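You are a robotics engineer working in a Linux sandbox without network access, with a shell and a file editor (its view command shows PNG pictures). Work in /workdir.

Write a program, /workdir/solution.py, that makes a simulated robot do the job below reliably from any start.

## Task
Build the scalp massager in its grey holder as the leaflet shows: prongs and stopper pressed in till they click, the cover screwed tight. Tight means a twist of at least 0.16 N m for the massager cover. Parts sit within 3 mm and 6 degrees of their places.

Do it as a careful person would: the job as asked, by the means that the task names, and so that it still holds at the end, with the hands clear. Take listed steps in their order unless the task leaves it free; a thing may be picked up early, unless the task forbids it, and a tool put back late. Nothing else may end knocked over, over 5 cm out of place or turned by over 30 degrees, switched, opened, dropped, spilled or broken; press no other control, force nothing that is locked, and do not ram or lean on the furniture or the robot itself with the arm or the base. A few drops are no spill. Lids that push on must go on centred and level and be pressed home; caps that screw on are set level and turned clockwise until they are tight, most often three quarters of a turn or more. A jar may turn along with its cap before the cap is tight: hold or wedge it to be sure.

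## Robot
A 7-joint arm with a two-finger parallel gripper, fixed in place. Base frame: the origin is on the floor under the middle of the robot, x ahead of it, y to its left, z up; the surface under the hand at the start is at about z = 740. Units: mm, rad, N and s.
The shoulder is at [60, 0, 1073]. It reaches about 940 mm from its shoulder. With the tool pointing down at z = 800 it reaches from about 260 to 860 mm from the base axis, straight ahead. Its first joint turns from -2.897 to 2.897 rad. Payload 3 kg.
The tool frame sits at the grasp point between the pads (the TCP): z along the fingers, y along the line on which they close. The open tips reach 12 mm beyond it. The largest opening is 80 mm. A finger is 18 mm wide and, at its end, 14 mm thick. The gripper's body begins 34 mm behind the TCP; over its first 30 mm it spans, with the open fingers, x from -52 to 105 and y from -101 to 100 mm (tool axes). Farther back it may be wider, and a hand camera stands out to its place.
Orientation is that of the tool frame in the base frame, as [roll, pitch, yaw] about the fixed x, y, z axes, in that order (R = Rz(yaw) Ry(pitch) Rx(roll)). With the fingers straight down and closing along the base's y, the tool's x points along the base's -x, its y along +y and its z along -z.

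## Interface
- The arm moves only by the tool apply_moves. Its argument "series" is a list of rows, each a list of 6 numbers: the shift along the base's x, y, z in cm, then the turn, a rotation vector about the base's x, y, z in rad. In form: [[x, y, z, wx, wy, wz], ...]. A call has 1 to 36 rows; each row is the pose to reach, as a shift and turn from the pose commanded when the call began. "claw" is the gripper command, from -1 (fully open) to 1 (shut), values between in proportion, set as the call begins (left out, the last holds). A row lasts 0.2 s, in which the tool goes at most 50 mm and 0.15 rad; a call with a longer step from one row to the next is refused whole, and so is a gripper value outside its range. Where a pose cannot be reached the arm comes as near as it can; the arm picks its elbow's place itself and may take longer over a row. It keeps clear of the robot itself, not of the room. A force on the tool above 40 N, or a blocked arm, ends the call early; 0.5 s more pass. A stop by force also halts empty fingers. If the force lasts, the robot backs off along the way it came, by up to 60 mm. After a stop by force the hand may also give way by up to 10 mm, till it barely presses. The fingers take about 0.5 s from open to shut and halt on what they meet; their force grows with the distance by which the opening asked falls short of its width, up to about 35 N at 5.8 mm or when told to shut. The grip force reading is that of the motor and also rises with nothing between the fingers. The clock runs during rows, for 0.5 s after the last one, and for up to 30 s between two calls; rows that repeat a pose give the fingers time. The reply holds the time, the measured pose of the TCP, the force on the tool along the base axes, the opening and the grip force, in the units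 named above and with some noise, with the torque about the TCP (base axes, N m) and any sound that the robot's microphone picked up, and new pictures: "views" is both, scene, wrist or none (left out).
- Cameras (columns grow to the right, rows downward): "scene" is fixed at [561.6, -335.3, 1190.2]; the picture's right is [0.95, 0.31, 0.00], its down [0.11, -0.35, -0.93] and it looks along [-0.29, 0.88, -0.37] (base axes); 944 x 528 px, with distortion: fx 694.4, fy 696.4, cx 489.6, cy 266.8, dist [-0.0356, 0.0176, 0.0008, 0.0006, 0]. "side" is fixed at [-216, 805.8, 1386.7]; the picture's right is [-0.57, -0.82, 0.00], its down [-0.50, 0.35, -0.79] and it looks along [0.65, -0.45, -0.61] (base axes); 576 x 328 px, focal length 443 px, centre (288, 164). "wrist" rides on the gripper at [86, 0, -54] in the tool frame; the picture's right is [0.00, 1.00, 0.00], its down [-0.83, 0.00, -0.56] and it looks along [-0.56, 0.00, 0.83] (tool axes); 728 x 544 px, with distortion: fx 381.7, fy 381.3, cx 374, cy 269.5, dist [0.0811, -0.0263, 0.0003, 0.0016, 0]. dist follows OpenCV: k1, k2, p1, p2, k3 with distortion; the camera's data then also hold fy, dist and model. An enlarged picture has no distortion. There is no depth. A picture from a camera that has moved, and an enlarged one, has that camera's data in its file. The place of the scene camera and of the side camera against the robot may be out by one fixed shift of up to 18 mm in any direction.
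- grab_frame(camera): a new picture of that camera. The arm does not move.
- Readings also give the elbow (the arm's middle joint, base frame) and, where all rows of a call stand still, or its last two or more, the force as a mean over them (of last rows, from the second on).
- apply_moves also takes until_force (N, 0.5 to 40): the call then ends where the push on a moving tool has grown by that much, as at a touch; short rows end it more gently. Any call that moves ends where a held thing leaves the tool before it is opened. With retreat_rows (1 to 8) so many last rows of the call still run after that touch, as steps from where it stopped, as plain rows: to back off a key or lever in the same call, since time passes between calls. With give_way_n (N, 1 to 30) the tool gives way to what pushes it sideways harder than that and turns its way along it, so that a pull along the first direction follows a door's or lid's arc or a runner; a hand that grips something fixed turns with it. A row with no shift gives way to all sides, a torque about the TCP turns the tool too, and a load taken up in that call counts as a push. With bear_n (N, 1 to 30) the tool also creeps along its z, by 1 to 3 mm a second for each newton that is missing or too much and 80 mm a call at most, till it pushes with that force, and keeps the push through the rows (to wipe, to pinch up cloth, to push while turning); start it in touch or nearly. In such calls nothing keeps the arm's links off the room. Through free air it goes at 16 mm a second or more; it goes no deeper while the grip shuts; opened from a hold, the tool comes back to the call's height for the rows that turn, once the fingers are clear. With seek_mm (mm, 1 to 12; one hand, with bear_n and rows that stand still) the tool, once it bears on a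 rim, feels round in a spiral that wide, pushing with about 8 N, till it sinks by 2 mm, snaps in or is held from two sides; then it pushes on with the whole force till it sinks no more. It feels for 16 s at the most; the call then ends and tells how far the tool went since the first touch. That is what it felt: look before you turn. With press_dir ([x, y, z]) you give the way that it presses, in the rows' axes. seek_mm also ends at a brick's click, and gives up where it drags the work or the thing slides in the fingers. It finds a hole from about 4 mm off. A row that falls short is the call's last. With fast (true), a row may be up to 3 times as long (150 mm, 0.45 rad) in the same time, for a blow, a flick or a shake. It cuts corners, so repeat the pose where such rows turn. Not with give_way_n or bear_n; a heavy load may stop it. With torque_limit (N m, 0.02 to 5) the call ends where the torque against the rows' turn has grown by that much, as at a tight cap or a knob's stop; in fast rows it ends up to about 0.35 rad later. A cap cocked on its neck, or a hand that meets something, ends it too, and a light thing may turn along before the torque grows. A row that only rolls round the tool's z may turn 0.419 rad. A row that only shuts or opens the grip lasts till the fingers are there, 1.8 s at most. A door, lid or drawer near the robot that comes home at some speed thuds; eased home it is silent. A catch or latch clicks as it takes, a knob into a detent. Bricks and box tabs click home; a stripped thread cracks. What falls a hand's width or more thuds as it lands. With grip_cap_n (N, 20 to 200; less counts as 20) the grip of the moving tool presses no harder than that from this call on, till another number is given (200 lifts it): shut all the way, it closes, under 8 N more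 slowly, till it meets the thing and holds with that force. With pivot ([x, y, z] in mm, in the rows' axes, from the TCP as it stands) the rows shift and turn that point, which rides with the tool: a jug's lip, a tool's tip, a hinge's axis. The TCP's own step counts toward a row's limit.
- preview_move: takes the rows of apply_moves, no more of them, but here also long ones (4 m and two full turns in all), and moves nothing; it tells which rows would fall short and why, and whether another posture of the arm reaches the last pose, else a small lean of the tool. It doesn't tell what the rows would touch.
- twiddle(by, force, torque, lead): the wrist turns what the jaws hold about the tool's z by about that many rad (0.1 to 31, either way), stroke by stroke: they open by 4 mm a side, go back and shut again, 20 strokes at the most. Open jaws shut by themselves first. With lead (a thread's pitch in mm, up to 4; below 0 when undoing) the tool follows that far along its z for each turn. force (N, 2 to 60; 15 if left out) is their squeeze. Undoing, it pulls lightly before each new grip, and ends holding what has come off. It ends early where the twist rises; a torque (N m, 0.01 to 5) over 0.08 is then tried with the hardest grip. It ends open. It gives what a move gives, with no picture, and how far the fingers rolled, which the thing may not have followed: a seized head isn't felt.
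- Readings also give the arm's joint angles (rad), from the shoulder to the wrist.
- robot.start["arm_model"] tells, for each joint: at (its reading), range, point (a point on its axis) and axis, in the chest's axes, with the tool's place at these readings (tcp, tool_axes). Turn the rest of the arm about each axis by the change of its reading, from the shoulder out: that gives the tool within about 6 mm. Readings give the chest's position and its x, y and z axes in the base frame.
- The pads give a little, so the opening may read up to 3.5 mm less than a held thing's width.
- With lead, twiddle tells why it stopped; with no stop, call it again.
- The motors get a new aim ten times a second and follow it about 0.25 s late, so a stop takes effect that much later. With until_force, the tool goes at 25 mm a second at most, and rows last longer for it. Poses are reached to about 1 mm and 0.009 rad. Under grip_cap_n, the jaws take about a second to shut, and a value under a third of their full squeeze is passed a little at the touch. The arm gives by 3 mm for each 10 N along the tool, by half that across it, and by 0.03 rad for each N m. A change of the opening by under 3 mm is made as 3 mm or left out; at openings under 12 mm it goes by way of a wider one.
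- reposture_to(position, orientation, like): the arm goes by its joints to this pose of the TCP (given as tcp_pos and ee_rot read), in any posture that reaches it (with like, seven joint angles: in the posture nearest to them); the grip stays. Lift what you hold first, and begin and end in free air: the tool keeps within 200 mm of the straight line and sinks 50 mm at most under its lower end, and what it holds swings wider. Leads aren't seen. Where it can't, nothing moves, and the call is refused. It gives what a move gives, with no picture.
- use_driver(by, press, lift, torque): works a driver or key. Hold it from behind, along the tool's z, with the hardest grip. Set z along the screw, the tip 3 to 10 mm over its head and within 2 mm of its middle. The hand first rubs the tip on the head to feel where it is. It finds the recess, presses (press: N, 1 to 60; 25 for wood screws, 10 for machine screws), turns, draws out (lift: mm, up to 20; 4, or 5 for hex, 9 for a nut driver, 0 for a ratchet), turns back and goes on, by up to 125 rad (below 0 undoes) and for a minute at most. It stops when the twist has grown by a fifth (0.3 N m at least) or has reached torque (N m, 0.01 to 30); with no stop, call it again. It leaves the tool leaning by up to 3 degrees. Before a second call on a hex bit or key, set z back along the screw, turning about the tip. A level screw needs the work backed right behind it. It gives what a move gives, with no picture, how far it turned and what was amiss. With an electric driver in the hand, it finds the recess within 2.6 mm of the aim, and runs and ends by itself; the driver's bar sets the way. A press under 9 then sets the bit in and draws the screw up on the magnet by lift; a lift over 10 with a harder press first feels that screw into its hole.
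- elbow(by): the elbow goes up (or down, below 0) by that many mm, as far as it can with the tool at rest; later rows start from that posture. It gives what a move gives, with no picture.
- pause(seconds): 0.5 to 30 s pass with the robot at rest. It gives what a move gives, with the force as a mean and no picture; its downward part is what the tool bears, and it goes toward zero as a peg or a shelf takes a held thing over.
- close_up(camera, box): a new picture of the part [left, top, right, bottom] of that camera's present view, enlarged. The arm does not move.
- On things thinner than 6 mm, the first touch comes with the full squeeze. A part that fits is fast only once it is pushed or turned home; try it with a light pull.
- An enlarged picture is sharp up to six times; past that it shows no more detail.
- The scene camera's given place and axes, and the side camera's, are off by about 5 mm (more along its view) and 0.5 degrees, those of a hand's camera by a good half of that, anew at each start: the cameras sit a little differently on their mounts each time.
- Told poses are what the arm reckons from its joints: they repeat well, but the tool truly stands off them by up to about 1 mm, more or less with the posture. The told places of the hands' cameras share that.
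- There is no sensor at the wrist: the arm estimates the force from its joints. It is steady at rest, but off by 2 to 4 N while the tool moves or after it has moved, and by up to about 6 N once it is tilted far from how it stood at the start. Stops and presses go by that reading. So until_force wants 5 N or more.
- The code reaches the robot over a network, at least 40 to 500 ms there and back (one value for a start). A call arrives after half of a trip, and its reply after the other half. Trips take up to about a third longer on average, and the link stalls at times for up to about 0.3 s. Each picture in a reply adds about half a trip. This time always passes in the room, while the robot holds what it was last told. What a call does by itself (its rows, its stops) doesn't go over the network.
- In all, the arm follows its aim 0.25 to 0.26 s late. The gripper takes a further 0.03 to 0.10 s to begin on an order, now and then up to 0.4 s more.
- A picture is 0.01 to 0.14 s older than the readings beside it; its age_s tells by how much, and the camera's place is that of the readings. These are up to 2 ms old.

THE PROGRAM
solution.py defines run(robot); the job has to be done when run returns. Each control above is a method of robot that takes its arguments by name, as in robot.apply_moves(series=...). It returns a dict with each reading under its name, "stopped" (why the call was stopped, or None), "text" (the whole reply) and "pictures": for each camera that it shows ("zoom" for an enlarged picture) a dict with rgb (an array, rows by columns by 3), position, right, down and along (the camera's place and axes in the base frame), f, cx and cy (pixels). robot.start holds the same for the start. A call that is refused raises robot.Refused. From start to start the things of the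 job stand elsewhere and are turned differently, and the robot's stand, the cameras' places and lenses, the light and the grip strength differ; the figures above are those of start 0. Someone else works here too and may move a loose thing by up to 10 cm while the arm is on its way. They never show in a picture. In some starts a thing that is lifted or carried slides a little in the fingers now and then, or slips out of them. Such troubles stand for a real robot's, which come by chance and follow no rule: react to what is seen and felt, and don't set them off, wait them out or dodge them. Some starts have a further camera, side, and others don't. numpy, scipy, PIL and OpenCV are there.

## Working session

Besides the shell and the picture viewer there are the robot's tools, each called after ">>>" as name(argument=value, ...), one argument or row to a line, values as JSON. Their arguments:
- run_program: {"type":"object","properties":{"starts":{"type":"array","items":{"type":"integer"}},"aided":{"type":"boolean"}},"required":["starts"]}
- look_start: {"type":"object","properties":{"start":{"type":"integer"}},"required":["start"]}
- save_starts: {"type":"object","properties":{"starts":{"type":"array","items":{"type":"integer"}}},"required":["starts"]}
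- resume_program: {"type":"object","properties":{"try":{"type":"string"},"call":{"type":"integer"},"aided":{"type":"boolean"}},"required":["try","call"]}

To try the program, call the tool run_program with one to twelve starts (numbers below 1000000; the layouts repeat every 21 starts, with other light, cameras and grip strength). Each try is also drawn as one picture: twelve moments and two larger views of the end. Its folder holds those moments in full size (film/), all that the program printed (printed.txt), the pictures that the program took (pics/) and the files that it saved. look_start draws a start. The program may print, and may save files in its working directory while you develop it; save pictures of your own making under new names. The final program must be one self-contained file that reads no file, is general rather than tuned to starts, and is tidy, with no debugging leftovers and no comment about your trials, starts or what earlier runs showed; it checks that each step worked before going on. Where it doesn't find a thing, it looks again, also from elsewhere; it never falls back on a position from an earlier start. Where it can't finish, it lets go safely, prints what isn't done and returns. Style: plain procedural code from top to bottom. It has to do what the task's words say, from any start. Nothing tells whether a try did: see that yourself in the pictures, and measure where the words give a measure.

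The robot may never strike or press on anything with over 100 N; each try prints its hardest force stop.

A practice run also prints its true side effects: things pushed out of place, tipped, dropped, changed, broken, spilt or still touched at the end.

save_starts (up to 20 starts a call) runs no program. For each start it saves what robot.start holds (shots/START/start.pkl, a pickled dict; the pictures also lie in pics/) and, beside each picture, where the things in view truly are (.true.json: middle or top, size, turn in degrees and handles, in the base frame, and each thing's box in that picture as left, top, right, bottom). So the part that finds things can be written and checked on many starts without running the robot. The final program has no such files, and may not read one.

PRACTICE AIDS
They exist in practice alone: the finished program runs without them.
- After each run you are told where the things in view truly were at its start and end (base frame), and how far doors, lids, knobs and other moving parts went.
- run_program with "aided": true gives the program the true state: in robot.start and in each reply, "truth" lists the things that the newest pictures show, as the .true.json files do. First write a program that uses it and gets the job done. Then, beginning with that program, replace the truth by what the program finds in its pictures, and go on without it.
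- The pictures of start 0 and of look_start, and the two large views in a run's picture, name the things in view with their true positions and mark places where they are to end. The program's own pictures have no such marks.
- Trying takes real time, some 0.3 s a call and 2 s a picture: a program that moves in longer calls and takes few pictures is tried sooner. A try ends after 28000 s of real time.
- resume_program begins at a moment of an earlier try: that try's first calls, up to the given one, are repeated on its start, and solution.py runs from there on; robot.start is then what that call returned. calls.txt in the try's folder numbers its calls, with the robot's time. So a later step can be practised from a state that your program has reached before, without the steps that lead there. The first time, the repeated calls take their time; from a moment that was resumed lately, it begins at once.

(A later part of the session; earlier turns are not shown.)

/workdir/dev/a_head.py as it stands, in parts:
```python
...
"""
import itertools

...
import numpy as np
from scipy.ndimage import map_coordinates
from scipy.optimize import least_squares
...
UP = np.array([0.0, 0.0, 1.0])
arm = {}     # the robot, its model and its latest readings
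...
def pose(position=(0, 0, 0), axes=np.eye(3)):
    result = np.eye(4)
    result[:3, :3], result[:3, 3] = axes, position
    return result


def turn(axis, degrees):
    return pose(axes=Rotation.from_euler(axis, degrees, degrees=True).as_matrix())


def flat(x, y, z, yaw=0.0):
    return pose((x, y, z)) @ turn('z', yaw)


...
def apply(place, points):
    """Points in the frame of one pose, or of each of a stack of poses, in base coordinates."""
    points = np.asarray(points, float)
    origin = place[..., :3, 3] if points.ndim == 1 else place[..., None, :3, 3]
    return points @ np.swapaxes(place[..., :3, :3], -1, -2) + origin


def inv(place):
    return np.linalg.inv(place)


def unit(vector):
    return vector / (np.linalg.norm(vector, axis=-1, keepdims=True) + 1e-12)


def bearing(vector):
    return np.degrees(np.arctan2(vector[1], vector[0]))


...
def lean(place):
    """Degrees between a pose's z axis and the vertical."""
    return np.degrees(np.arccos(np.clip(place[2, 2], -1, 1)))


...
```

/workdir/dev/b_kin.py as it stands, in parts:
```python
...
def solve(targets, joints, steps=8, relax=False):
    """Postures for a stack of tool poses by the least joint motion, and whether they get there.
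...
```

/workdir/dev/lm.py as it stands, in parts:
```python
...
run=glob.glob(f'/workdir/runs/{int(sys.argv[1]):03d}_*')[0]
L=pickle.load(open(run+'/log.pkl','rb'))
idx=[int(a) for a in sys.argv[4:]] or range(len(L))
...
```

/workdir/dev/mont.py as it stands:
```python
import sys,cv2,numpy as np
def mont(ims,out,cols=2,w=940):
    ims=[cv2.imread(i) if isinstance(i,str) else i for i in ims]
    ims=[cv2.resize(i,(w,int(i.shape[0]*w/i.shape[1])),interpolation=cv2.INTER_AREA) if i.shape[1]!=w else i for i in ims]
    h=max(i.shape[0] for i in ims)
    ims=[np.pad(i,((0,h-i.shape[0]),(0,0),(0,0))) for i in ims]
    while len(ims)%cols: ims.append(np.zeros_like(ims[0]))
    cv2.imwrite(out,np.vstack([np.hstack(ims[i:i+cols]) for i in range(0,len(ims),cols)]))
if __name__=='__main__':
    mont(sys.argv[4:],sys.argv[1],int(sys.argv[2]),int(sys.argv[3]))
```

View /tmp/a.png

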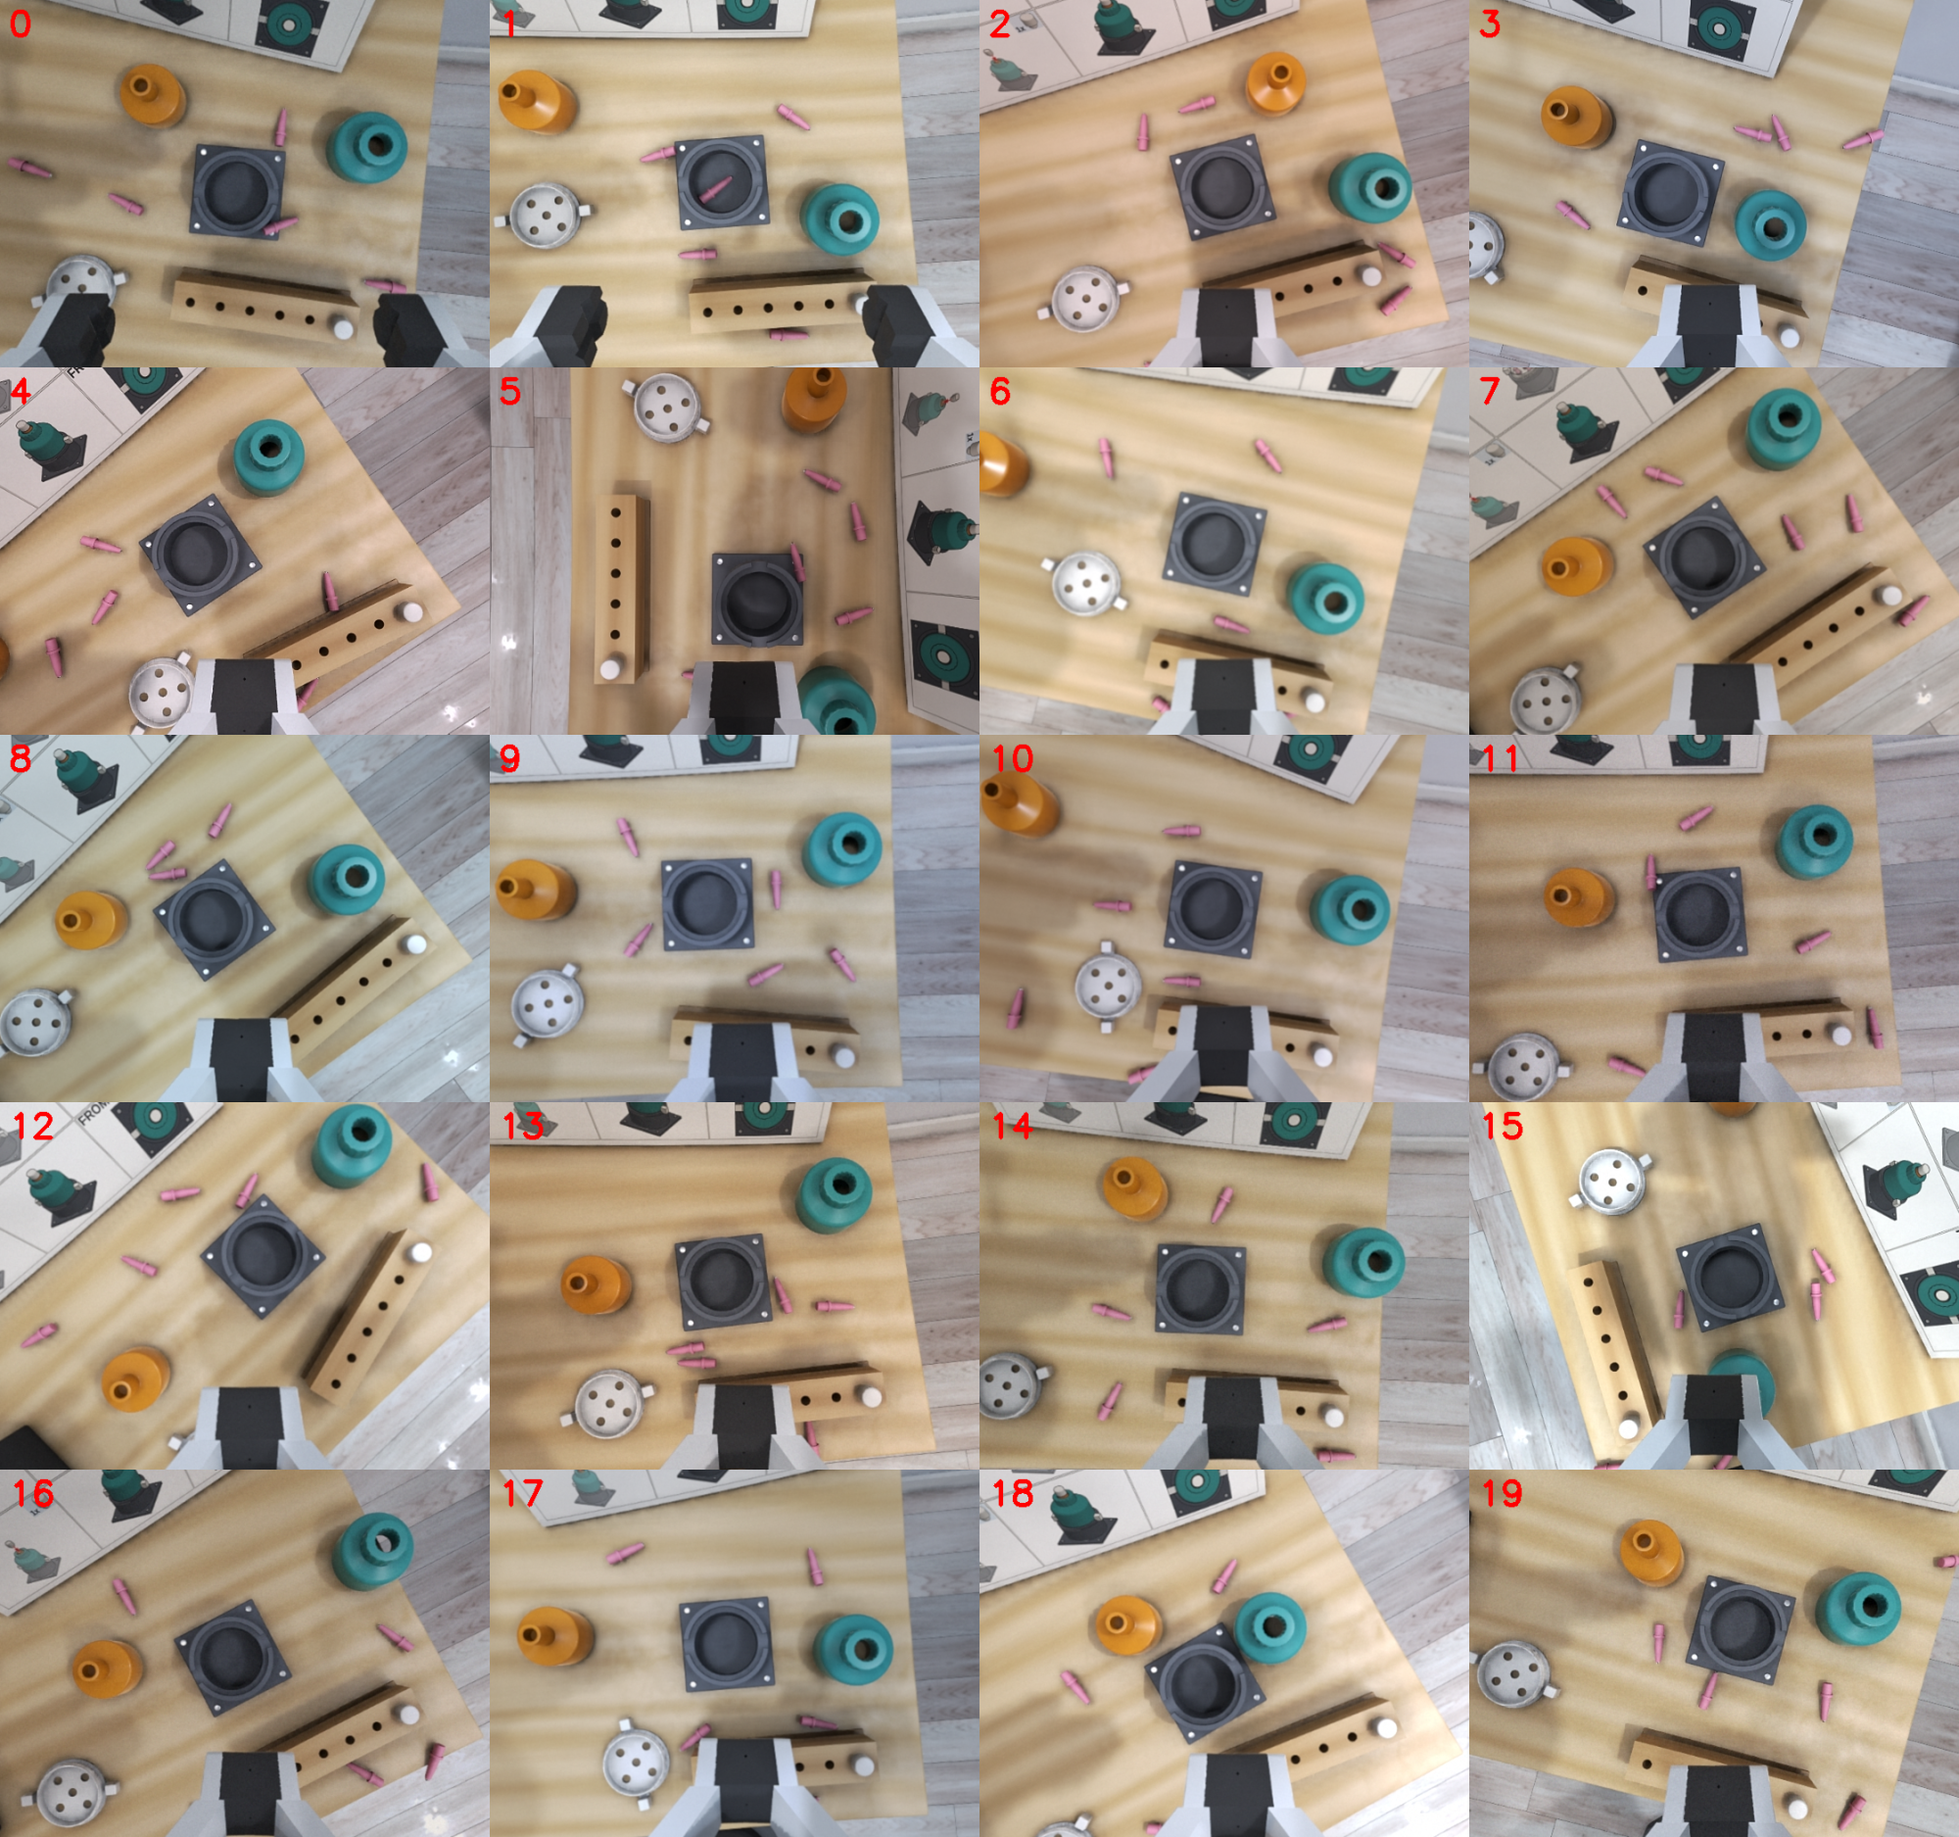

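```bash
cd /workdir
cat > dev/ch.py <<'E'
import pickle,glob,sys,cv2,numpy as np
sys.path.insert(0,'/workdir/dev')
from mont import mont
def views(n): return [v for v in pickle.load(open(sorted(glob.glob(f'/workdir/runs/*_start{n}/survey.pkl'))[-1],'rb'))['views'] if v]
def norm(rgb):
    im=cv2.GaussianBlur(rgb.astype(np.float32),(0,0),0.8); L=np.log(im+8); a=L[...,0]-L[...,1]; b=L[...,1]-L[...,2]
    w=(b>0.12)&(b<0.55)&(a>-0.08)&(a<0.4); m=np.median(im[w],0)
    return im*(np.array([200,172,130])/m).astype(np.float32),m,w.mean()
def proj(p,X):
    d=np.array(X)-p['position']; z=d@p['along']; x=np.array([d@p['right'],d@p['down']])/z; r2=x@x; x=x*(1+.0811*r2-.0263*r2*r2); return int(x[0]*p['f']+p['cx']),int(x[1]*p['f']+p['cy'])
if __name__=='__main__':
  for n in range(20):
    v=views(n)[1]; im,m,fr=norm(v['pic']['rgb']); tr=v['truth'] if isinstance(v['truth'],list) else v['truth']['things']
    out=[]
    for name,off in (('oil tank',[0,0,8]),('massager cover',[0,0,8]),('roller prong',[0,0,0]),('filler stopper',[0,0,11]),('prong plate',[0,0,0])):
        for t in tr:
            if t['name']==name:
                u,w=proj(v['pic'],np.array(t['centre'])+off); h={'oil tank':20,'massager cover':25,'prong plate':20}.get(name,2)
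                out.append(np.median(im[max(0,w-h):w+h+1,max(0,u-h):u+h+1].reshape(-1,3),0).round().astype(int).tolist()); break
    print(n,m.round(),round(fr,2),out)
E
python3 dev/ch.py 2>&1 | grep -v Warn
```

```text
0 [152. 134. 108.] 0.48 [[201, 124, 38], [55, 130, 129], [139, 89, 96], [263, 265, 261], [190, 191, 187]]
1 [200. 181. 145.] 0.45 [[191, 118, 37], [54, 112, 107], [126, 78, 92], [124, 119, 115], [200, 192, 183]]
2 [193. 162. 127.] 0.45 [[208, 132, 41], [60, 129, 126], [160, 107, 105], [224, 217, 213], [226, 218, 214]]
3 [183. 166. 138.] 0.34 [[181, 110, 38], [59, 120, 122], [229, 151, 177], [230, 229, 227], [213, 207, 200]]
4 [190. 161. 125.] 0.36 [[153, 89, 27], [59, 132, 133], [95, 50, 58], [242, 235, 236], [229, 224, 224]]
5 [159. 129. 100.] 0.41 [[174, 105, 30], [59, 128, 127], [208, 128, 151], [282, 287, 286], [252, 257, 255]]
6 [208. 187. 152.] 0.47 [[190, 120, 35], [58, 118, 110], [219, 146, 156], [231, 220, 207], [237, 227, 213]]
7 [174. 149. 113.] 0.39 [[201, 126, 36], [57, 124, 122], [224, 145, 169], [245, 239, 238], [192, 185, 180]]
8 [171. 163. 133.] 0.35 [[201, 125, 39], [61, 138, 136], [235, 156, 179], [273, 267, 250], [202, 198, 193]]
9 [170. 158. 135.] 0.24 [[204, 127, 44], [66, 144, 142], [212, 136, 157], [211, 206, 200], [233, 226, 220]]
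10 [169. 147. 119.] 0.42 [[168, 99, 30], [68, 150, 150], [213, 167, 184], [273, 268, 264], [231, 228, 224]]
11 [165. 141. 114.] 0.43 [[188, 114, 39], [64, 145, 146], [203, 125, 150], [251, 249, 251], [203, 200, 193]]
12 [190. 170. 135.] 0.41 [[199, 125, 43], [58, 124, 123], [214, 134, 156], [268, 258, 244], [193, 195, 196]]
13 [180. 150. 112.] 0.48 [[185, 113, 37], [58, 130, 129], [160, 96, 115], [253, 252, 252], [233, 233, 234]]
14 [170. 150. 116.] 0.44 [[200, 123, 36], [65, 137, 136], [224, 144, 166], [273, 264, 262], [185, 182, 180]]
15 [213. 188. 147.] 0.37 [[180, 109, 36], [48, 88, 87], [220, 142, 168], [238, 232, 225], [236, 232, 225]]
16 [164. 142. 111.] 0.42 [[197, 121, 39], [63, 130, 131], [188, 112, 135], [249, 249, 252], [206, 203, 199]]
17 [181. 164. 135.] 0.39 [[192, 119, 39], [58, 129, 129], [179, 113, 129], [205, 201, 195], [238, 232, 228]]
18 [200. 178. 143.] 0.37 [[202, 127, 39], [58, 131, 130], [228, 151, 174], [255, 246, 232], [221, 214, 209]]
19 [191. 170. 132.] 0.49 [[199, 125, 39], [59, 124, 123], [209, 131, 154], [244, 236, 232], [190, 187, 187]]
```

```bash
cd /workdir; cat > dev/c_shapes.py <<'E'

# ---------------------------------------------------------------- shapes

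def turned(profile, x=0.0, y=0.0):
    """A round solid about an upright axis, from rows of (z, inner radius, outer radius)."""
    return {'middle': (x, y), 'half': (1, 1), 'round': True, 'profile': np.array(profile, float)}


def box(x, y, z, hollow=False):
    """A box from the ranges of its coordinates; a hollow one cuts into the solids listed before it."""
    return {'middle': (np.mean(x), np.mean(y)), 'half': (np.ptp(x) / 2, np.ptp(y) / 2), 'round': False,
            'profile': np.array([(min(z), hollow, 1), (max(z), hollow, 1)], float)}


HOLES = [(0, 0), (16.6, 16.6), (-16.6, 16.6), (-16.6, -16.6), (16.6, -16.6)]
SEAT = 44.0          # the plate's underside above the holder's
FLOOR = 4.5          # the plate's floor above its underside
PRONG_TIP = np.array([0, 0, -32.8])
STOPPER_ON_BLOCK = flat(102.3, 0, 40)

# A part's z axis points up once it is built in, and its origin lies in the face that it then rests on.
SHAPES = {
    'holder': [box((-56, 56), (-56, 56), (0, 6)),
               turned([(6, 36.5, 49), (SEAT, 36.5, 49), (SEAT, 42.3, 49), (47.5, 42.3, 49)]),
               box((-50, 50), (-8.5, 8.5), (SEAT, 48), hollow=True)],
    'plate': [turned([(0, 0, 40.8), (FLOOR, 0, 40.8), (FLOOR, 35.3, 37.2), (14.5, 35.3, 37.2)]),
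              box((43, 56), (-6, 6), (0, 15)), box((-56, -43), (-6, 6), (0, 15)),
              box((40, 43), (-6, 6), (0, FLOOR)), box((-43, -40), (-6, 6), (0, FLOOR)),
              *[turned([(0, 5.25, 6), (FLOOR, 5.25, 6)], *hole) for hole in HOLES]],
    'prong': [turned([(-32.0, 0, 1.8), (-30.5, 0, 2.4), (-27.5, 0, 3.45), (-12, 0, 4.8), (0, 0, 4.8),
                      (0, 0, 7.2), (3.5, 0, 7.2), (3.5, 0, 5.5), (16.5, 0, 5.5)])],
    'tank': [turned([(0, 0, 34), (38, 0, 34), (46, 0, 10.7), (72, 0, 10.7)])],
    'cover': [turned([(0, 38, 41.2), (42, 38, 41.2), (50, 12, 21.5), (68, 12, 21.5)])],
    'stopper': [turned([(-8, 0, 6.5), (0, 0, 6.5), (0, 0, 10.6), (14, 0, 10.6)])],
    'block': [box((-87.7, 122.3), (-28, 28), (0, 3)), box((-87.7, 122.3), (-21, 21), (3, 40))],
    'block holes': [turned([(39.9, 0, 5.2), (40.1, 0, 5.2)], 34.5 * k) for k in range(-2, 3)],
}

HAND_BODY = [box((-17, 17), (-100, 100), (-60, -34)), box((-25, 25), (-100, 100), (-100, -60)),
             box((-52, -17), (-16, 16), (-80, -45)), box((17, 76), (-10, 10), (-90, -62)),
             box((76, 98), (-13, 13), (-81, -49)), box((98, 108), (-13, 13), (-75, -57)),
             box((-42, 42), (-95, 95), (-160, -100))]


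def fingers(opening):
    return [box((-9.5, 9.5), (side * opening / 2, side * (opening / 2 + thickness)), z)
            for side in (-1, 1) for thickness, z in ((15, (-6, 12)), (20.5, (-14, -6)), (25.5, (-34, -14)))]


def inside(solids, points):
    result = np.zeros(points.shape[:-1], bool)
    for solid in solids:
        z, inner, outer = solid['profile'].T
        level = (points[..., 2] >= z[0]) & (points[..., 2] <= z[-1])
        some = points[level]
        across = np.abs(some[:, :2] - solid['middle']) / solid['half']
        size = np.hypot(*across.T) if solid['round'] else np.maximum(*across.T)
        result[level] = np.where(size < np.interp(some[:, 2], z, outer),
                                 size >= np.interp(some[:, 2], z, inner), result[level])
    return result


def corners(solid):
    """The solid's surface as a grid of vertices: along its profile, and round its axis."""
    rows = solid['profile']
    path = np.r_[rows[:, [2, 0]], rows[::-1, [1, 0]]]
    path = path[np.abs(path - np.roll(path, 1, 0)).sum(1) > 0]
    angles = np.linspace(0, 2 * np.pi, 60, endpoint=False)
    ring = np.c_[np.cos(angles), np.sin(angles)] if solid['round'] else [(1, 1), (-1, 1), (-1, -1), (1, -1)]
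    xy = path[:, None, :1] * np.multiply(ring, solid['half']) + solid['middle']
    return np.dstack([xy, np.repeat(path[:, 1:], len(ring), 1)])


@cache
def creases(kind):
    """Points on the edges between a shape's facets: place, direction, and both facets' normals."""
    found = []
    for grid in map(corners, SHAPES[kind]):
        onward, around = np.roll(grid, -1, 0) - grid, np.roll(grid, -1, 1) - grid
        normals = unit(np.cross(around + np.roll(around, -1, 0), onward))
        for edges, axis in ((onward, 1), (around, 0)):
            flats = [a.reshape(-1, 3) for a in (grid, edges, normals, np.roll(normals, 1, axis))]
            for k, (start, edge, one, other) in enumerate(zip(*flats)):
                share = np.linalg.norm(edge) / 2.0
                count = round(share) if share > 1 else int(k * share % 1 < share)
                found += [(start + edge * (i + 0.5) / count, unit(edge), one, other) for i in range(count)]
    return np.array(found).swapaxes(0, 1)


@cache
def skin(kind):
    """Points a millimetre apart all over a shape's surface."""
    vertices = np.concatenate([corners(solid).reshape(-1, 3) for solid in SHAPES[kind]])
    axes = [np.linspace(low + 0.01, high - 0.01, int(high - low) + 2)
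            for low, high in zip(vertices.min(0), vertices.max(0))]
    grid = np.stack(np.meshgrid(*axes), -1)
    filled = inside(SHAPES[kind], grid)
    return grid[filled & ~binary_erosion(filled)]


def box_skin(boxes, spacing):
    found = []
    for vertices in (corners(solid).reshape(-1, 3) for solid in boxes):
        low, high = vertices.min(0), vertices.max(0)
        axes = [np.linspace(a, b, int((b - a) / spacing) + 2) for a, b in zip(low, high)]
        grid = np.stack(np.meshgrid(*axes), -1).reshape(-1, 3)
        found.append(grid[((grid == low) | (grid == high)).any(1)])
    return np.concatenate(found)

E
cat > dev/d_vision.py <<'E'

# ---------------------------------------------------------------- pictures and outlines

WOOD = np.array([200.0, 172.0, 130.0])   # every picture is scaled so that the table has this colour

# Each of these is above zero where a pixel has the thing's colour.
COLOURS = {
    'holder': lambda r, g, b: np.minimum(25 - (r - b), 0.8 * (125 - g)),
    'plate': lambda r, g, b: np.minimum(0.5 * (r - 95), 2 * (b - 0.8 * r)),
    'prong': lambda r, g, b: r + b - 2.15 * g - 6,
    'tank': lambda r, g, b: r - 2.3 * b - 15,
    'cover': lambda r, g, b: g - 1.15 * r - 6,
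    'stopper': lambda r, g, b: np.minimum(0.5 * (r - 95), 2 * (b - 0.8 * r)),
    'block holes': lambda r, g, b: 85 - r,
}


def is_wood(rgb):
    red, green, blue = np.moveaxis(np.log(rgb + 8), -1, 0)
    return (np.abs(red - green - 0.16) < 0.24) & (np.abs(green - blue - 0.36) < 0.24)


def develop(shot):
    """A picture of the wrist camera, freed from distortion and from colour cast."""
    lens = np.array([[shot['f'], 0, shot['cx']], [0, shot['fy'], shot['cy']], [0, 0, 1]])
    rgb = cv2.GaussianBlur(shot['rgb'].astype(np.float32), (0, 0), 0.8)
    rgb = cv2.undistort(rgb, lens, np.array(shot['dist']))
    wood = is_wood(rgb)
    if wood.mean() > 0.03:
        arm['gain'] = (WOOD / np.median(rgb[wood], 0)).astype(np.float32)
    told = pose(shot['position'], np.array([shot['right'], shot['down'], shot['along']]).T)
    return {'rgb': rgb * arm['gain'], 'lens': lens, 'told': told, 'tool': arm['tool'], 'opening': arm['opening']}


def colour(picture, kind):
    if kind not in picture:
        picture[kind] = COLOURS[kind](*np.moveaxis(picture['rgb'], -1, 0))
    return picture[kind]


def camera(picture):
    return picture['told'] @ arm['mount']


def pixels(picture, points):
    seen = apply(inv(camera(picture)), points) @ picture['lens'].T
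    return seen[..., :2] / np.maximum(seen[..., 2:], 1e-3)


def on_level(picture, spots, height):
    """Where the rays through these pixels meet a level plane."""
    eye = camera(picture)
    rays = np.c_[spots, np.ones(len(spots))] @ inv(picture['lens']).T @ eye[:3, :3].T
    return eye[:3, 3] + rays * (height - eye[2, 3]) / np.minimum(rays[:, 2:], -1e-3)


def sample(image, spots, outside=np.nan):
    return map_coordinates(image, [spots[..., 1], spots[..., 0]], order=1, cval=outside)


def blocked(picture, points, things):
    """Which points are out of the picture, or behind the fingers or one of these things."""
    eye = camera(picture)[:3, 3]
    hidden = np.isnan(sample(picture['rgb'][..., 0], pixels(picture, points)))
    ways = unit(eye - points)[:, None]
    near_eye = eye - ways * np.arange(50, 125, 2.0)[:, None]
    before = np.arange(50, 125, 2.0) < np.linalg.norm(eye - points, axis=1)[:, None]
    hidden |= (inside(fingers(picture['opening'] - 1), apply(inv(picture['tool']), near_eye)) & before).any(1)
    for thing in things:
        local = apply(inv(thing['place']), points[:, None] + ways * np.arange(2, 100, 2.0)[:, None])
        if np.linalg.norm(local[:, ::8], axis=2).min(initial=999) < 140:
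            hidden |= inside(SHAPES[thing['kind']], local).any(1)
    return hidden


def outline(kind, place, picture):
    """Points on a thing's outline as the camera sees it, and the way out of the thing at each."""
    points, along, one, other = creases(kind)
    rays = points - apply(inv(place), camera(picture)[:3, 3])
    rim = (rays * one).sum(1) * (rays * other).sum(1) < 0
    points, rays, between_facets = points[rim], unit(rays[rim]), (one + other)[rim]
    out = unit(np.cross(along[rim], rays))
    out *= np.sign((out * between_facets).sum(1, keepdims=True))
    steps = np.sinh(np.linspace(-4.5, 4.5, 41))[:, None] * 2
    free = ~inside(SHAPES[kind], (points + 0.3 * out)[:, None] + rays[:, None] * steps).any(1)
    return apply(place, points[free]), out[free] @ place[:3, :3].T


def edges(kind, place, picture, others, reach):
    """The visible outline: its points, the ways out, and how far out (mm) the picture has the edge.

    The last is NaN where no edge of the thing's colour lies within reach. The fourth result is the
    size of a pixel at each point.
    """
    points, out = outline(kind, place, picture)
    seen = ~blocked(picture, points + 0.7 * out, others) & ~blocked(picture, points - 0.7 * out, others)
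    points, out = points[seen], out[seen]
    size = 1 / np.linalg.norm(pixels(picture, points + out) - pixels(picture, points), axis=1)
    span = int(2 * reach / np.median(size)) + 4 if len(points) else 4
    steps = np.arange(-span - 4, span + 5) / 2
    lines = points[:, None] + (size[:, None] * steps)[..., None] * out[:, None]
    values = sample(colour(picture, kind), pixels(picture, lines))
    within, beyond = values[:, :-8], values[:, 8:]
    fall = values[:, 3:-5] - values[:, 5:-3]
    worth = np.where((within > 0) & (beyond < 0.3 * within) & (within - beyond > 14), fall, 0)
    peak = (fall >= np.roll(fall, 1, 1)) & (fall >= np.roll(fall, -1, 1))
    worth = (worth * peak * np.exp(-(steps[4:-4] * 2 / span) ** 2))[:, 1:-1]
    best, rows = np.nan_to_num(worth).argmax(1) + 1, np.arange(len(points))
    a, b, c = (fall[rows, best + k] for k in (-1, 0, 1))
    offset = (steps[4:-4][best] + (c - a) / (4 * (2 * b - a - c) + 1e-6)) * size
    return points, out, np.where(worth[rows, best - 1] > 0, offset, np.nan), size


def leverage(points, out, frame):
    """How far each point moves outward as its thing shifts (mm) and turns (degrees) in a frame."""
    out = out @ frame[:3, :3]
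    return np.c_[out, np.radians(np.cross(apply(inv(frame), points), out))]


def nudge(step):
    return pose(step[:3], Rotation.from_rotvec(step[3:], degrees=True).as_matrix())


def robust_step(matches, spread, done, reach):
    """The least-squares step from matches (leverage, offsets, pixel sizes) and a prior of this spread."""
    rows, offsets, sizes = (np.concatenate(part) for part in zip(*matches))
    found = np.isfinite(offsets)
    rows, offsets, sizes = rows[found], offsets[found], sizes[found]
    prior = np.diag(1 / np.maximum(spread, 1e-3) ** 2)
    step = np.zeros(len(spread))
    for scale in (reach, reach / 2, reach / 4, reach / 6):
        misfit = (offsets - rows @ step) / np.maximum(scale, 0.6 * sizes)
        weights = 1 / (1 + misfit ** 2) ** 2 / (0.5 * sizes) ** 2 / max(1, len(rows) / 25)
        step = np.linalg.solve(rows.T * weights @ rows + prior, rows.T * weights @ offsets - prior @ done)
    return step


def fit(kind, guess, pictures, spread, others=(), reach=6.0, frame=None):
    """The pose near a guess whose outline agrees best with the pictures, and the share that agrees.

    spread: how far the guess may be off, along (mm) and about (degrees) the axes of the frame, which
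    are those of the base through the thing's origin unless given.
    """
    frame = pose(guess[:3, 3]) if frame is None else frame
    done = np.zeros(6)
    for reach in np.geomspace(reach, 1.2, 4 + int(reach / 4)):
        moved = frame @ nudge(done)
        found = [edges(kind, moved @ inv(frame) @ guess, picture, others, reach) for picture in pictures]
        matches = [(leverage(points, out, moved), offsets, sizes) for points, out, offsets, sizes in found]
        done = done + robust_step(matches, np.array(spread, float), done, reach)
    place = frame @ nudge(done) @ inv(frame) @ guess
    return place, agreement(kind, place, pictures, others)


def agreement(kind, place, pictures, others=()):
    """The share of a thing's visible outline that the pictures bear out; little counts where little shows."""
    found = [edges(kind, place, picture, others, 1.5) for picture in pictures]
    good = np.concatenate([np.abs(offsets) < 0.5 + sizes for _, _, offsets, sizes in found])
    return good.sum() / max(len(good), 20)

E
sed -i 's/^import itertools/import itertools\nfrom functools import cache/; s/from scipy.ndimage import map_coordinates/from scipy.ndimage import binary_erosion, map_coordinates/; /least_squares/d' dev/a_head.py
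cat > dev/lib.py <<'E'
import glob,pickle,sys,time,warnings
sys.path.insert(0,'/workdir/dev')
from mont import mont
for f in sorted(glob.glob('/workdir/dev/[a-w]_*.py')): exec(compile(open(f).read(),f,'exec'))
arm['mount']=np.eye(4)
def views(n): return [v for v in pickle.load(open(sorted(glob.glob(f'/workdir/runs/*_start{n}/survey.pkl'))[-1],'rb'))['views'] if v]
def dev_pic(pic,tool,opening):
    arm['tool'],arm['opening']=tool,opening
    pic=dict(pic); pic.setdefault('fy',pic['f']); pic.setdefault('dist',[0.]*5)
    return develop(pic)
def logpics(r):
    return [dev_pic(l['pic'],pose(l['p'],l['R']),l['opening']) for l in pickle.load(open(glob.glob(f'/workdir/runs/{r:03d}_*')[0]+'/log.pkl','rb'))]
def overlay(picture,items,scale=1,others=(),crop=None,size=None):
    im=np.clip(picture['rgb'][...,::-1],0,255).astype(np.uint8); o=np.zeros(2)
    if crop is not None:
        k,p=items[0]; u=pixels(picture,apply(p,skin(k)[::7])); lo,hi=u.min(0),u.max(0); c=(lo+hi)/2; h=(hi-lo).max()/2*crop
        scale=(size or 480)/(2*h); o=c-h
    s=(size or 480,)*2 if crop is not None else (int(im.shape[1]*scale),int(im.shape[0]*scale))
    im=cv2.warpAffine(im,np.array([[scale,0,-o[0]*scale],[0,scale,-o[1]*scale]]),s,flags=cv2.INTER_CUBIC)
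    for k,p in items:
        P,out,off,sz=edges(k,p,picture,[t for t in others if t['place'] is not p],1.5)
        for u,d,z in zip((pixels(picture,P)-o)*scale,off,sz):
            cv2.circle(im,(int(u[0]*16),int(u[1]*16)),16,(0,0,255) if np.isnan(d) else (0,200,0) if abs(d)<.5+z else (255,0,0),-1,cv2.LINE_AA,4)
    return im
E
cat > dev/t1.py <<'E'
exec(open('/workdir/dev/lib.py').read())
L=logpics(4)
R=Rotation.from_rotvec(np.array([-2.67,2.16,-.62])/1000).as_matrix()
arm['mount']=pose((-1.63,-2.21,-.33),R.T)
ims=[]
lying=lambda x,y,yaw: flat(x,y,747.2,yaw)@turn('y',83)
for k,g,idx in (('holder',flat(379.7,510.2,740),(1,3,5)),('plate',flat(125,473.4,740,17),(7,9,11)),('tank',flat(253,584,740),(13,15,17)),('cover',flat(538,582,740),(37,39,41)),('stopper',flat(525,365,780),(25,27,29)),('block holes',flat(422.7,365,740),(19,21,23)),('prong',None,(31,33,35))):
    P=[L[i] for i in idx]; t=time.time(); creases(k); t1=time.time()
    if k=='prong':
        p,q=max((fit(k,flat(487,477,0,y)@lying(8,0,0),P,(5,5,1,2,2,20)) for y in range(0,360,30)),key=lambda a:a[1])
    else: p,q=fit(k,g,P,(5,5,2,.01,.01,5))
    print(k,len(creases(k)[0]),np.round(p[:3,3],2),round(bearing(p[:3,0]),2),round(lean(p),1),round(q,2),round(t1-t,2),round(time.time()-t1,2))
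    ims+=[overlay(x,[(k,p)],crop=1.1,size=390) for x in P[1:]]
mont(ims,'/tmp/a.png',5,390)
E
python3 dev/t1.py
```

```text
holder 5300 [379.44 509.99 741.44] -0.11 0.0 0.62 0.04 0.12
plate 6220 [125.12 473.29 740.94] 16.94 0.0 0.76 0.05 0.15
tank 6427 [252.96 584.63 741.61] 0.56 0.0 0.71 0.04 0.07
cover 6195 [537.33 582.03 740.09] -1.07 0.0 0.48 0.04 0.09
stopper 2027 [524.38 365.15 779.7 ] -1.29 0.0 0.8 0.01 0.04
block holes 2025 [422.35 364.98 741.03] -0.08 0.0 0.9 0.02 0.04
prong 3458 [485.24 469.   747.38] -96.34 82.6 0.98 0.03 0.52/workdir/dev/d_vision.py:98: RuntimeWarning: divide by zero encountered in divide
  size = 1 / np.linalg.norm(pixels(picture, points + out) - pixels(picture, points), axis=1)
/workdir/dev/d_vision.py:101: RuntimeWarning: invalid value encountered in multiply
  lines = points[:, None] + (size[:, None] * steps)[..., None] * out[:, None]
```

View /tmp/a.png

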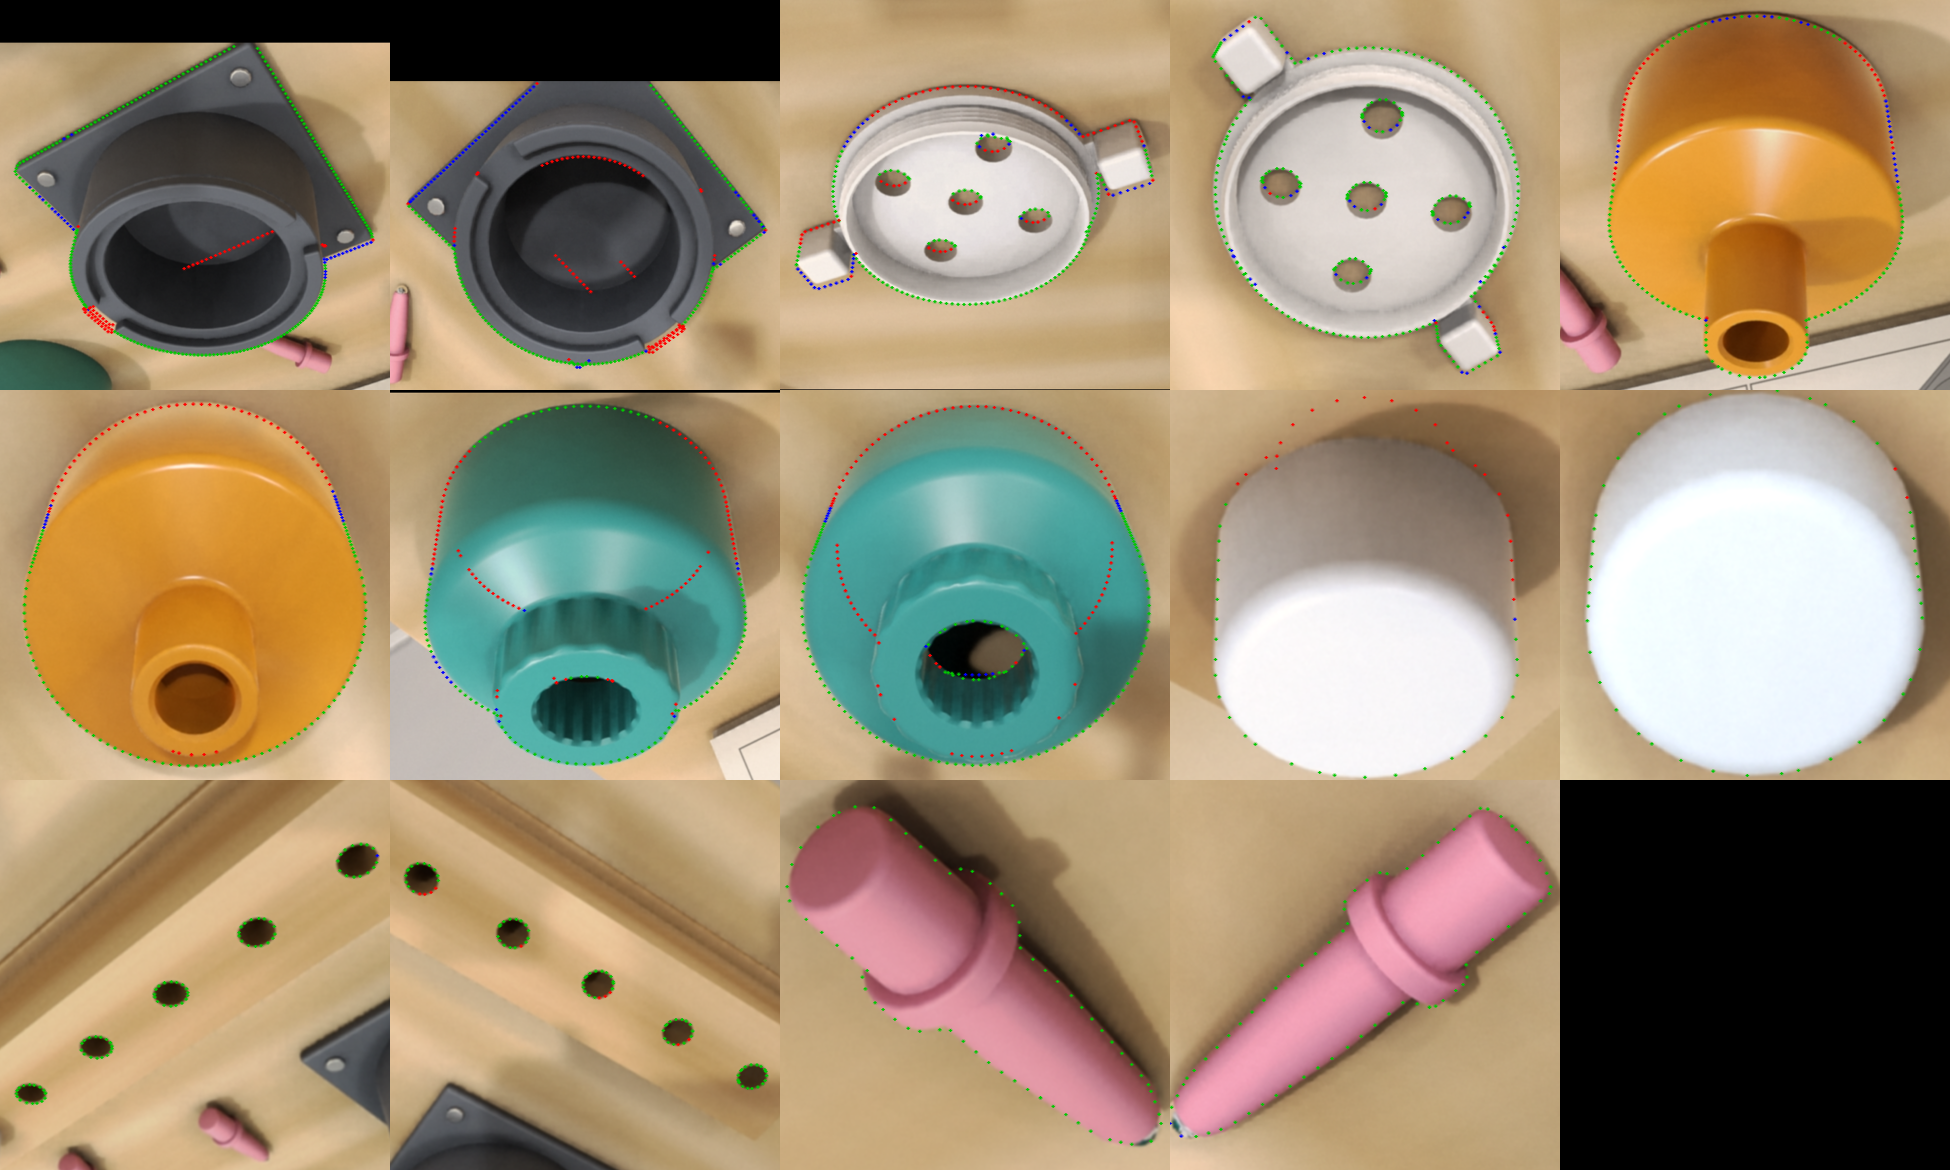

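```bash
cd /workdir; python3 - <<'E'
s=open('dev/c_shapes.py').read()
s=s.replace("""box((-43, -40), (-6, 6), (0, FLOOR)),
              *[turned([(0, 5.25, 6), (FLOOR, 5.25, 6)], *hole) for hole in HOLES]],""","""box((-43, -40), (-6, 6), (0, FLOOR))],""")
s=s.replace("""    'block holes': [turned([(39.9, 0, 5.2), (40.1, 0, 5.2)], 34.5 * k) for k in range(-2, 3)],
}
""","""    'plate holes': [disc(5.25, FLOOR, *hole) for hole in HOLES],
    'block holes': [disc(5.2, 40, 34.5 * k) for k in range(-2, 3)],
    'tank mouth': [disc(7.1, 72)],
}
""")
s=s.replace('''def box(x, y, z''','''def disc(radius, z, x=0.0, y=0.0):
    return turned([(z, 0, radius), (z + 0.1, 0, radius)], x, y)


def box(x, y, z''')
s=s.replace("""    return np.array(found).swapaxes(0, 1)
""","""    points, _, one, other = found = np.array(found).swapaxes(0, 1)
    return found[:, inside(SHAPES[kind], points - 0.03 * (one + other))]
""")
open('dev/c_shapes.py','w').write(s)
s=open('dev/d_vision.py').read()
s=s.replace("""    'block holes': lambda r, g, b: 85 - r,
}
""","""    'plate holes': lambda r, g, b: hollows(b, 0.8),
    'block holes': lambda r, g, b: hollows(r, 0.5),
    'tank mouth': lambda r, g, b: hollows(r, 0.8),
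}
LOOKS = {'plate': ('plate', 'plate holes'), 'block': ('block holes',), 'tank': ('tank', 'tank mouth')}


def hollows(image, share):
    \"\"\"Above zero in spots that are darker than this share of their surroundings.\"\"\"
    return share * cv2.morphologyEx(image.copy(), cv2.MORPH_CLOSE, np.ones((71, 71))) - image
""")
s=s.replace("steps = np.sinh(np.linspace(-4.5, 4.5, 41))[:, None] * 2","steps = np.r_[np.arange(-70, 70, 2.5), np.arange(-4.4, 4.5, 0.8)][:, None]")
a=s.index("def edges("); b=s.index("    span = ")
s=s[:a]+'''def edges(kind, place, picture, others, reach):
    """The visible outline: its points, the ways out, and how far out (mm) the picture has the edge.

    The last is NaN where no edge of the thing's colour lies within reach. The fourth result is the
    size of a pixel at each point.
    """
    found = []
    for look in LOOKS.get(kind, [kind]):
        points, out = outline(look, place, picture)
        things = list(others) + [{'kind': kind, 'place': place}] * (look != kind)
        seen = ~blocked(picture, points + 0.7 * out + 0.5 * UP, things) & ~blocked(picture, points - 0.7 * out + 0.5 * UP, things)
        points, out = points[seen], out[seen]
        size = 1 / np.linalg.norm(pixels(picture, points + out) - pixels(picture, points), axis=1)
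        found.append((points, out, nearest_edge(picture, look, points, out, size, reach), size))
    return [np.concatenate(part) for part in zip(*found)]


def nearest_edge(picture, look, points, out, size, reach):
'''+s[b:]
s=s.replace("values = sample(colour(picture, kind), pixels(picture, lines))","values = sample(colour(picture, look), pixels(picture, lines))")
s=s.replace("    return points, out, np.where(worth[rows, best - 1] > 0, offset, np.nan), size","    return np.where(worth[rows, best - 1] > 0, offset, np.nan)")
open('dev/d_vision.py','w').write(s)
s=open('dev/t1.py').read()
s=s.replace("('block holes',","('block',").replace("(13,15,17)","(13,15,17)")
s=s.replace("    ims+=","""    rows=[]
    for x in P:
        X,o,d,z=edges(k,p,x,[],1.5); l=apply(inv(p),X); ol=o@p[:3,:3]; rows.append(np.c_[np.hypot(l[:,0],l[:,1]),l[:,2],d,ol[:,2]])
    r=np.concatenate(rows); r=r[np.isfinite(r[:,2])]
    key=np.c_[np.round(r[:,0]/4)*4,np.round(r[:,1]/3)*3]
    print('   ',[(int(u[0]),int(u[1]),int(m.sum()),round(float(np.median(r[m,2])),2),round(float(np.median(r[m,3])),1)) for u in np.unique(key,axis=0) for m in [(key==u).all(1)] if m.sum()>7])
    ims+=""")
open('dev/t1.py','w').write(s)
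E
python3 dev/t1.py
```

```text
holder 4622 [379.45 510.   741.43] -0.11 0.0 0.86 0.04 0.1
    [(48, 48, 228, 0.04, 0.4), (56, 0, 64, 0.7, -0.1), (56, 6, 20, 0.3, 0.2), (60, 0, 37, 0.68, -0.2), (60, 6, 32, 0.3, 0.2), (64, 0, 24, 0.68, -0.2), (64, 6, 45, 0.05, 0.2), (68, 0, 24, 0.68, -0.2), (68, 6, 48, 0.03, 0.3), (72, 0, 18, 0.68, -0.2), (72, 6, 36, 0.04, 0.3), (76, 0, 16, 0.67, -0.2), (76, 6, 36, 0.01, 0.3), (80, 0, 8, 0.71, -0.0), (80, 6, 13, -0.28, 0.3)]
plate 4329 [125.1  473.3  740.96] 16.94 0.0 0.83 0.03 0.18
    [(4, 6, 48, 0.07, 0.0), (20, 6, 73, 0.1, -0.1), (24, 6, 42, 0.09, 0.0), (28, 6, 65, 0.06, 0.1), (36, 15, 99, -0.07, 0.5), (40, 0, 57, 0.19, -0.2), (40, 3, 23, 0.48, 0.2), (40, 6, 152, 0.54, 0.2), (44, 0, 8, 0.28, -0.0), (44, 6, 15, 0.2, 0.0), (44, 9, 12, -0.07, -0.0), (44, 15, 17, -0.38, 0.0), (48, 15, 16, -0.1, 0.2), (52, 15, 16, -0.12, 0.2), (56, 0, 9, -0.7, -0.1), (56, 9, 8, 0.2, 0.0), (56, 15, 35, -0.46, 0.3)]
tank 6427 [253.   584.64 741.54] 0.77 0.0 0.7 0.04 0.11
    [(8, 72, 66, -0.04, 0.0), (12, 72, 19, -0.16, 0.7), (32, 0, 32, 0.12, -0.5), (32, 39, 248, 0.11, 0.2)]
cover 6075 [537.32 581.98 740.  ] -3.02 0.0 0.6 0.04 0.08
    [(12, 51, 10, 0.02, -0.4), (12, 69, 25, 0.63, 0.4), (20, 69, 30, 0.48, 0.7), (40, 0, 27, 0.46, -0.5), (40, 18, 8, -1.34, -0.0), (40, 24, 9, -0.67, -0.0), (40, 30, 12, -0.03, -0.0), (40, 36, 12, 0.18, -0.0), (40, 42, 203, -0.06, 0.4)]
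stopper 2027 [524.38 365.15 779.7 ] -1.29 0.0 0.81 0.01 0.04
    [(12, 0, 19, -0.22, -0.2), (12, 12, 8, 0.12, 0.0), (12, 15, 68, 0.01, 0.1)]
block 2060 [422.32 364.99 740.98] -0.08 0.0 1.0 0.01 0.07
    [(4, 39, 52, 0.05, 0.0), (28, 39, 19, 0.03, -0.2), (32, 39, 26, 0.04, -0.0), (36, 39, 28, 0.13, 0.1), (40, 39, 25, 0.13, 0.2), (64, 39, 31, 0.04, -0.3), (68, 39, 23, 0.1, -0.1), (72, 39, 36, 0.12, 0.2), (76, 39, 9, 0.18, 0.4)]
prong 3458 [485.24 469.   747.38] -98.09 82.5 0.98 0.03 0.52
    [(4, -30, 11, 0.22, -0.3), (4, -27, 14, 0.22, -0.3), (4, -24, 12, 0.13, -0.1), (4, -18, 12, 0.09, -0.1), (4, -12, 12, 0.09, -0.0), (4, -6, 12, 0.1, 0.0), (4, 6, 8, 0.18, 0.0), (4, 12, 12, 0.1, -0.0), (4, 15, 24, 0.0, 0.7), (4, 18, 11, 0.03, 0.9), (8, 0, 24, -0.17, -0.6), (8, 3, 20, -0.06, 0.4)]
```

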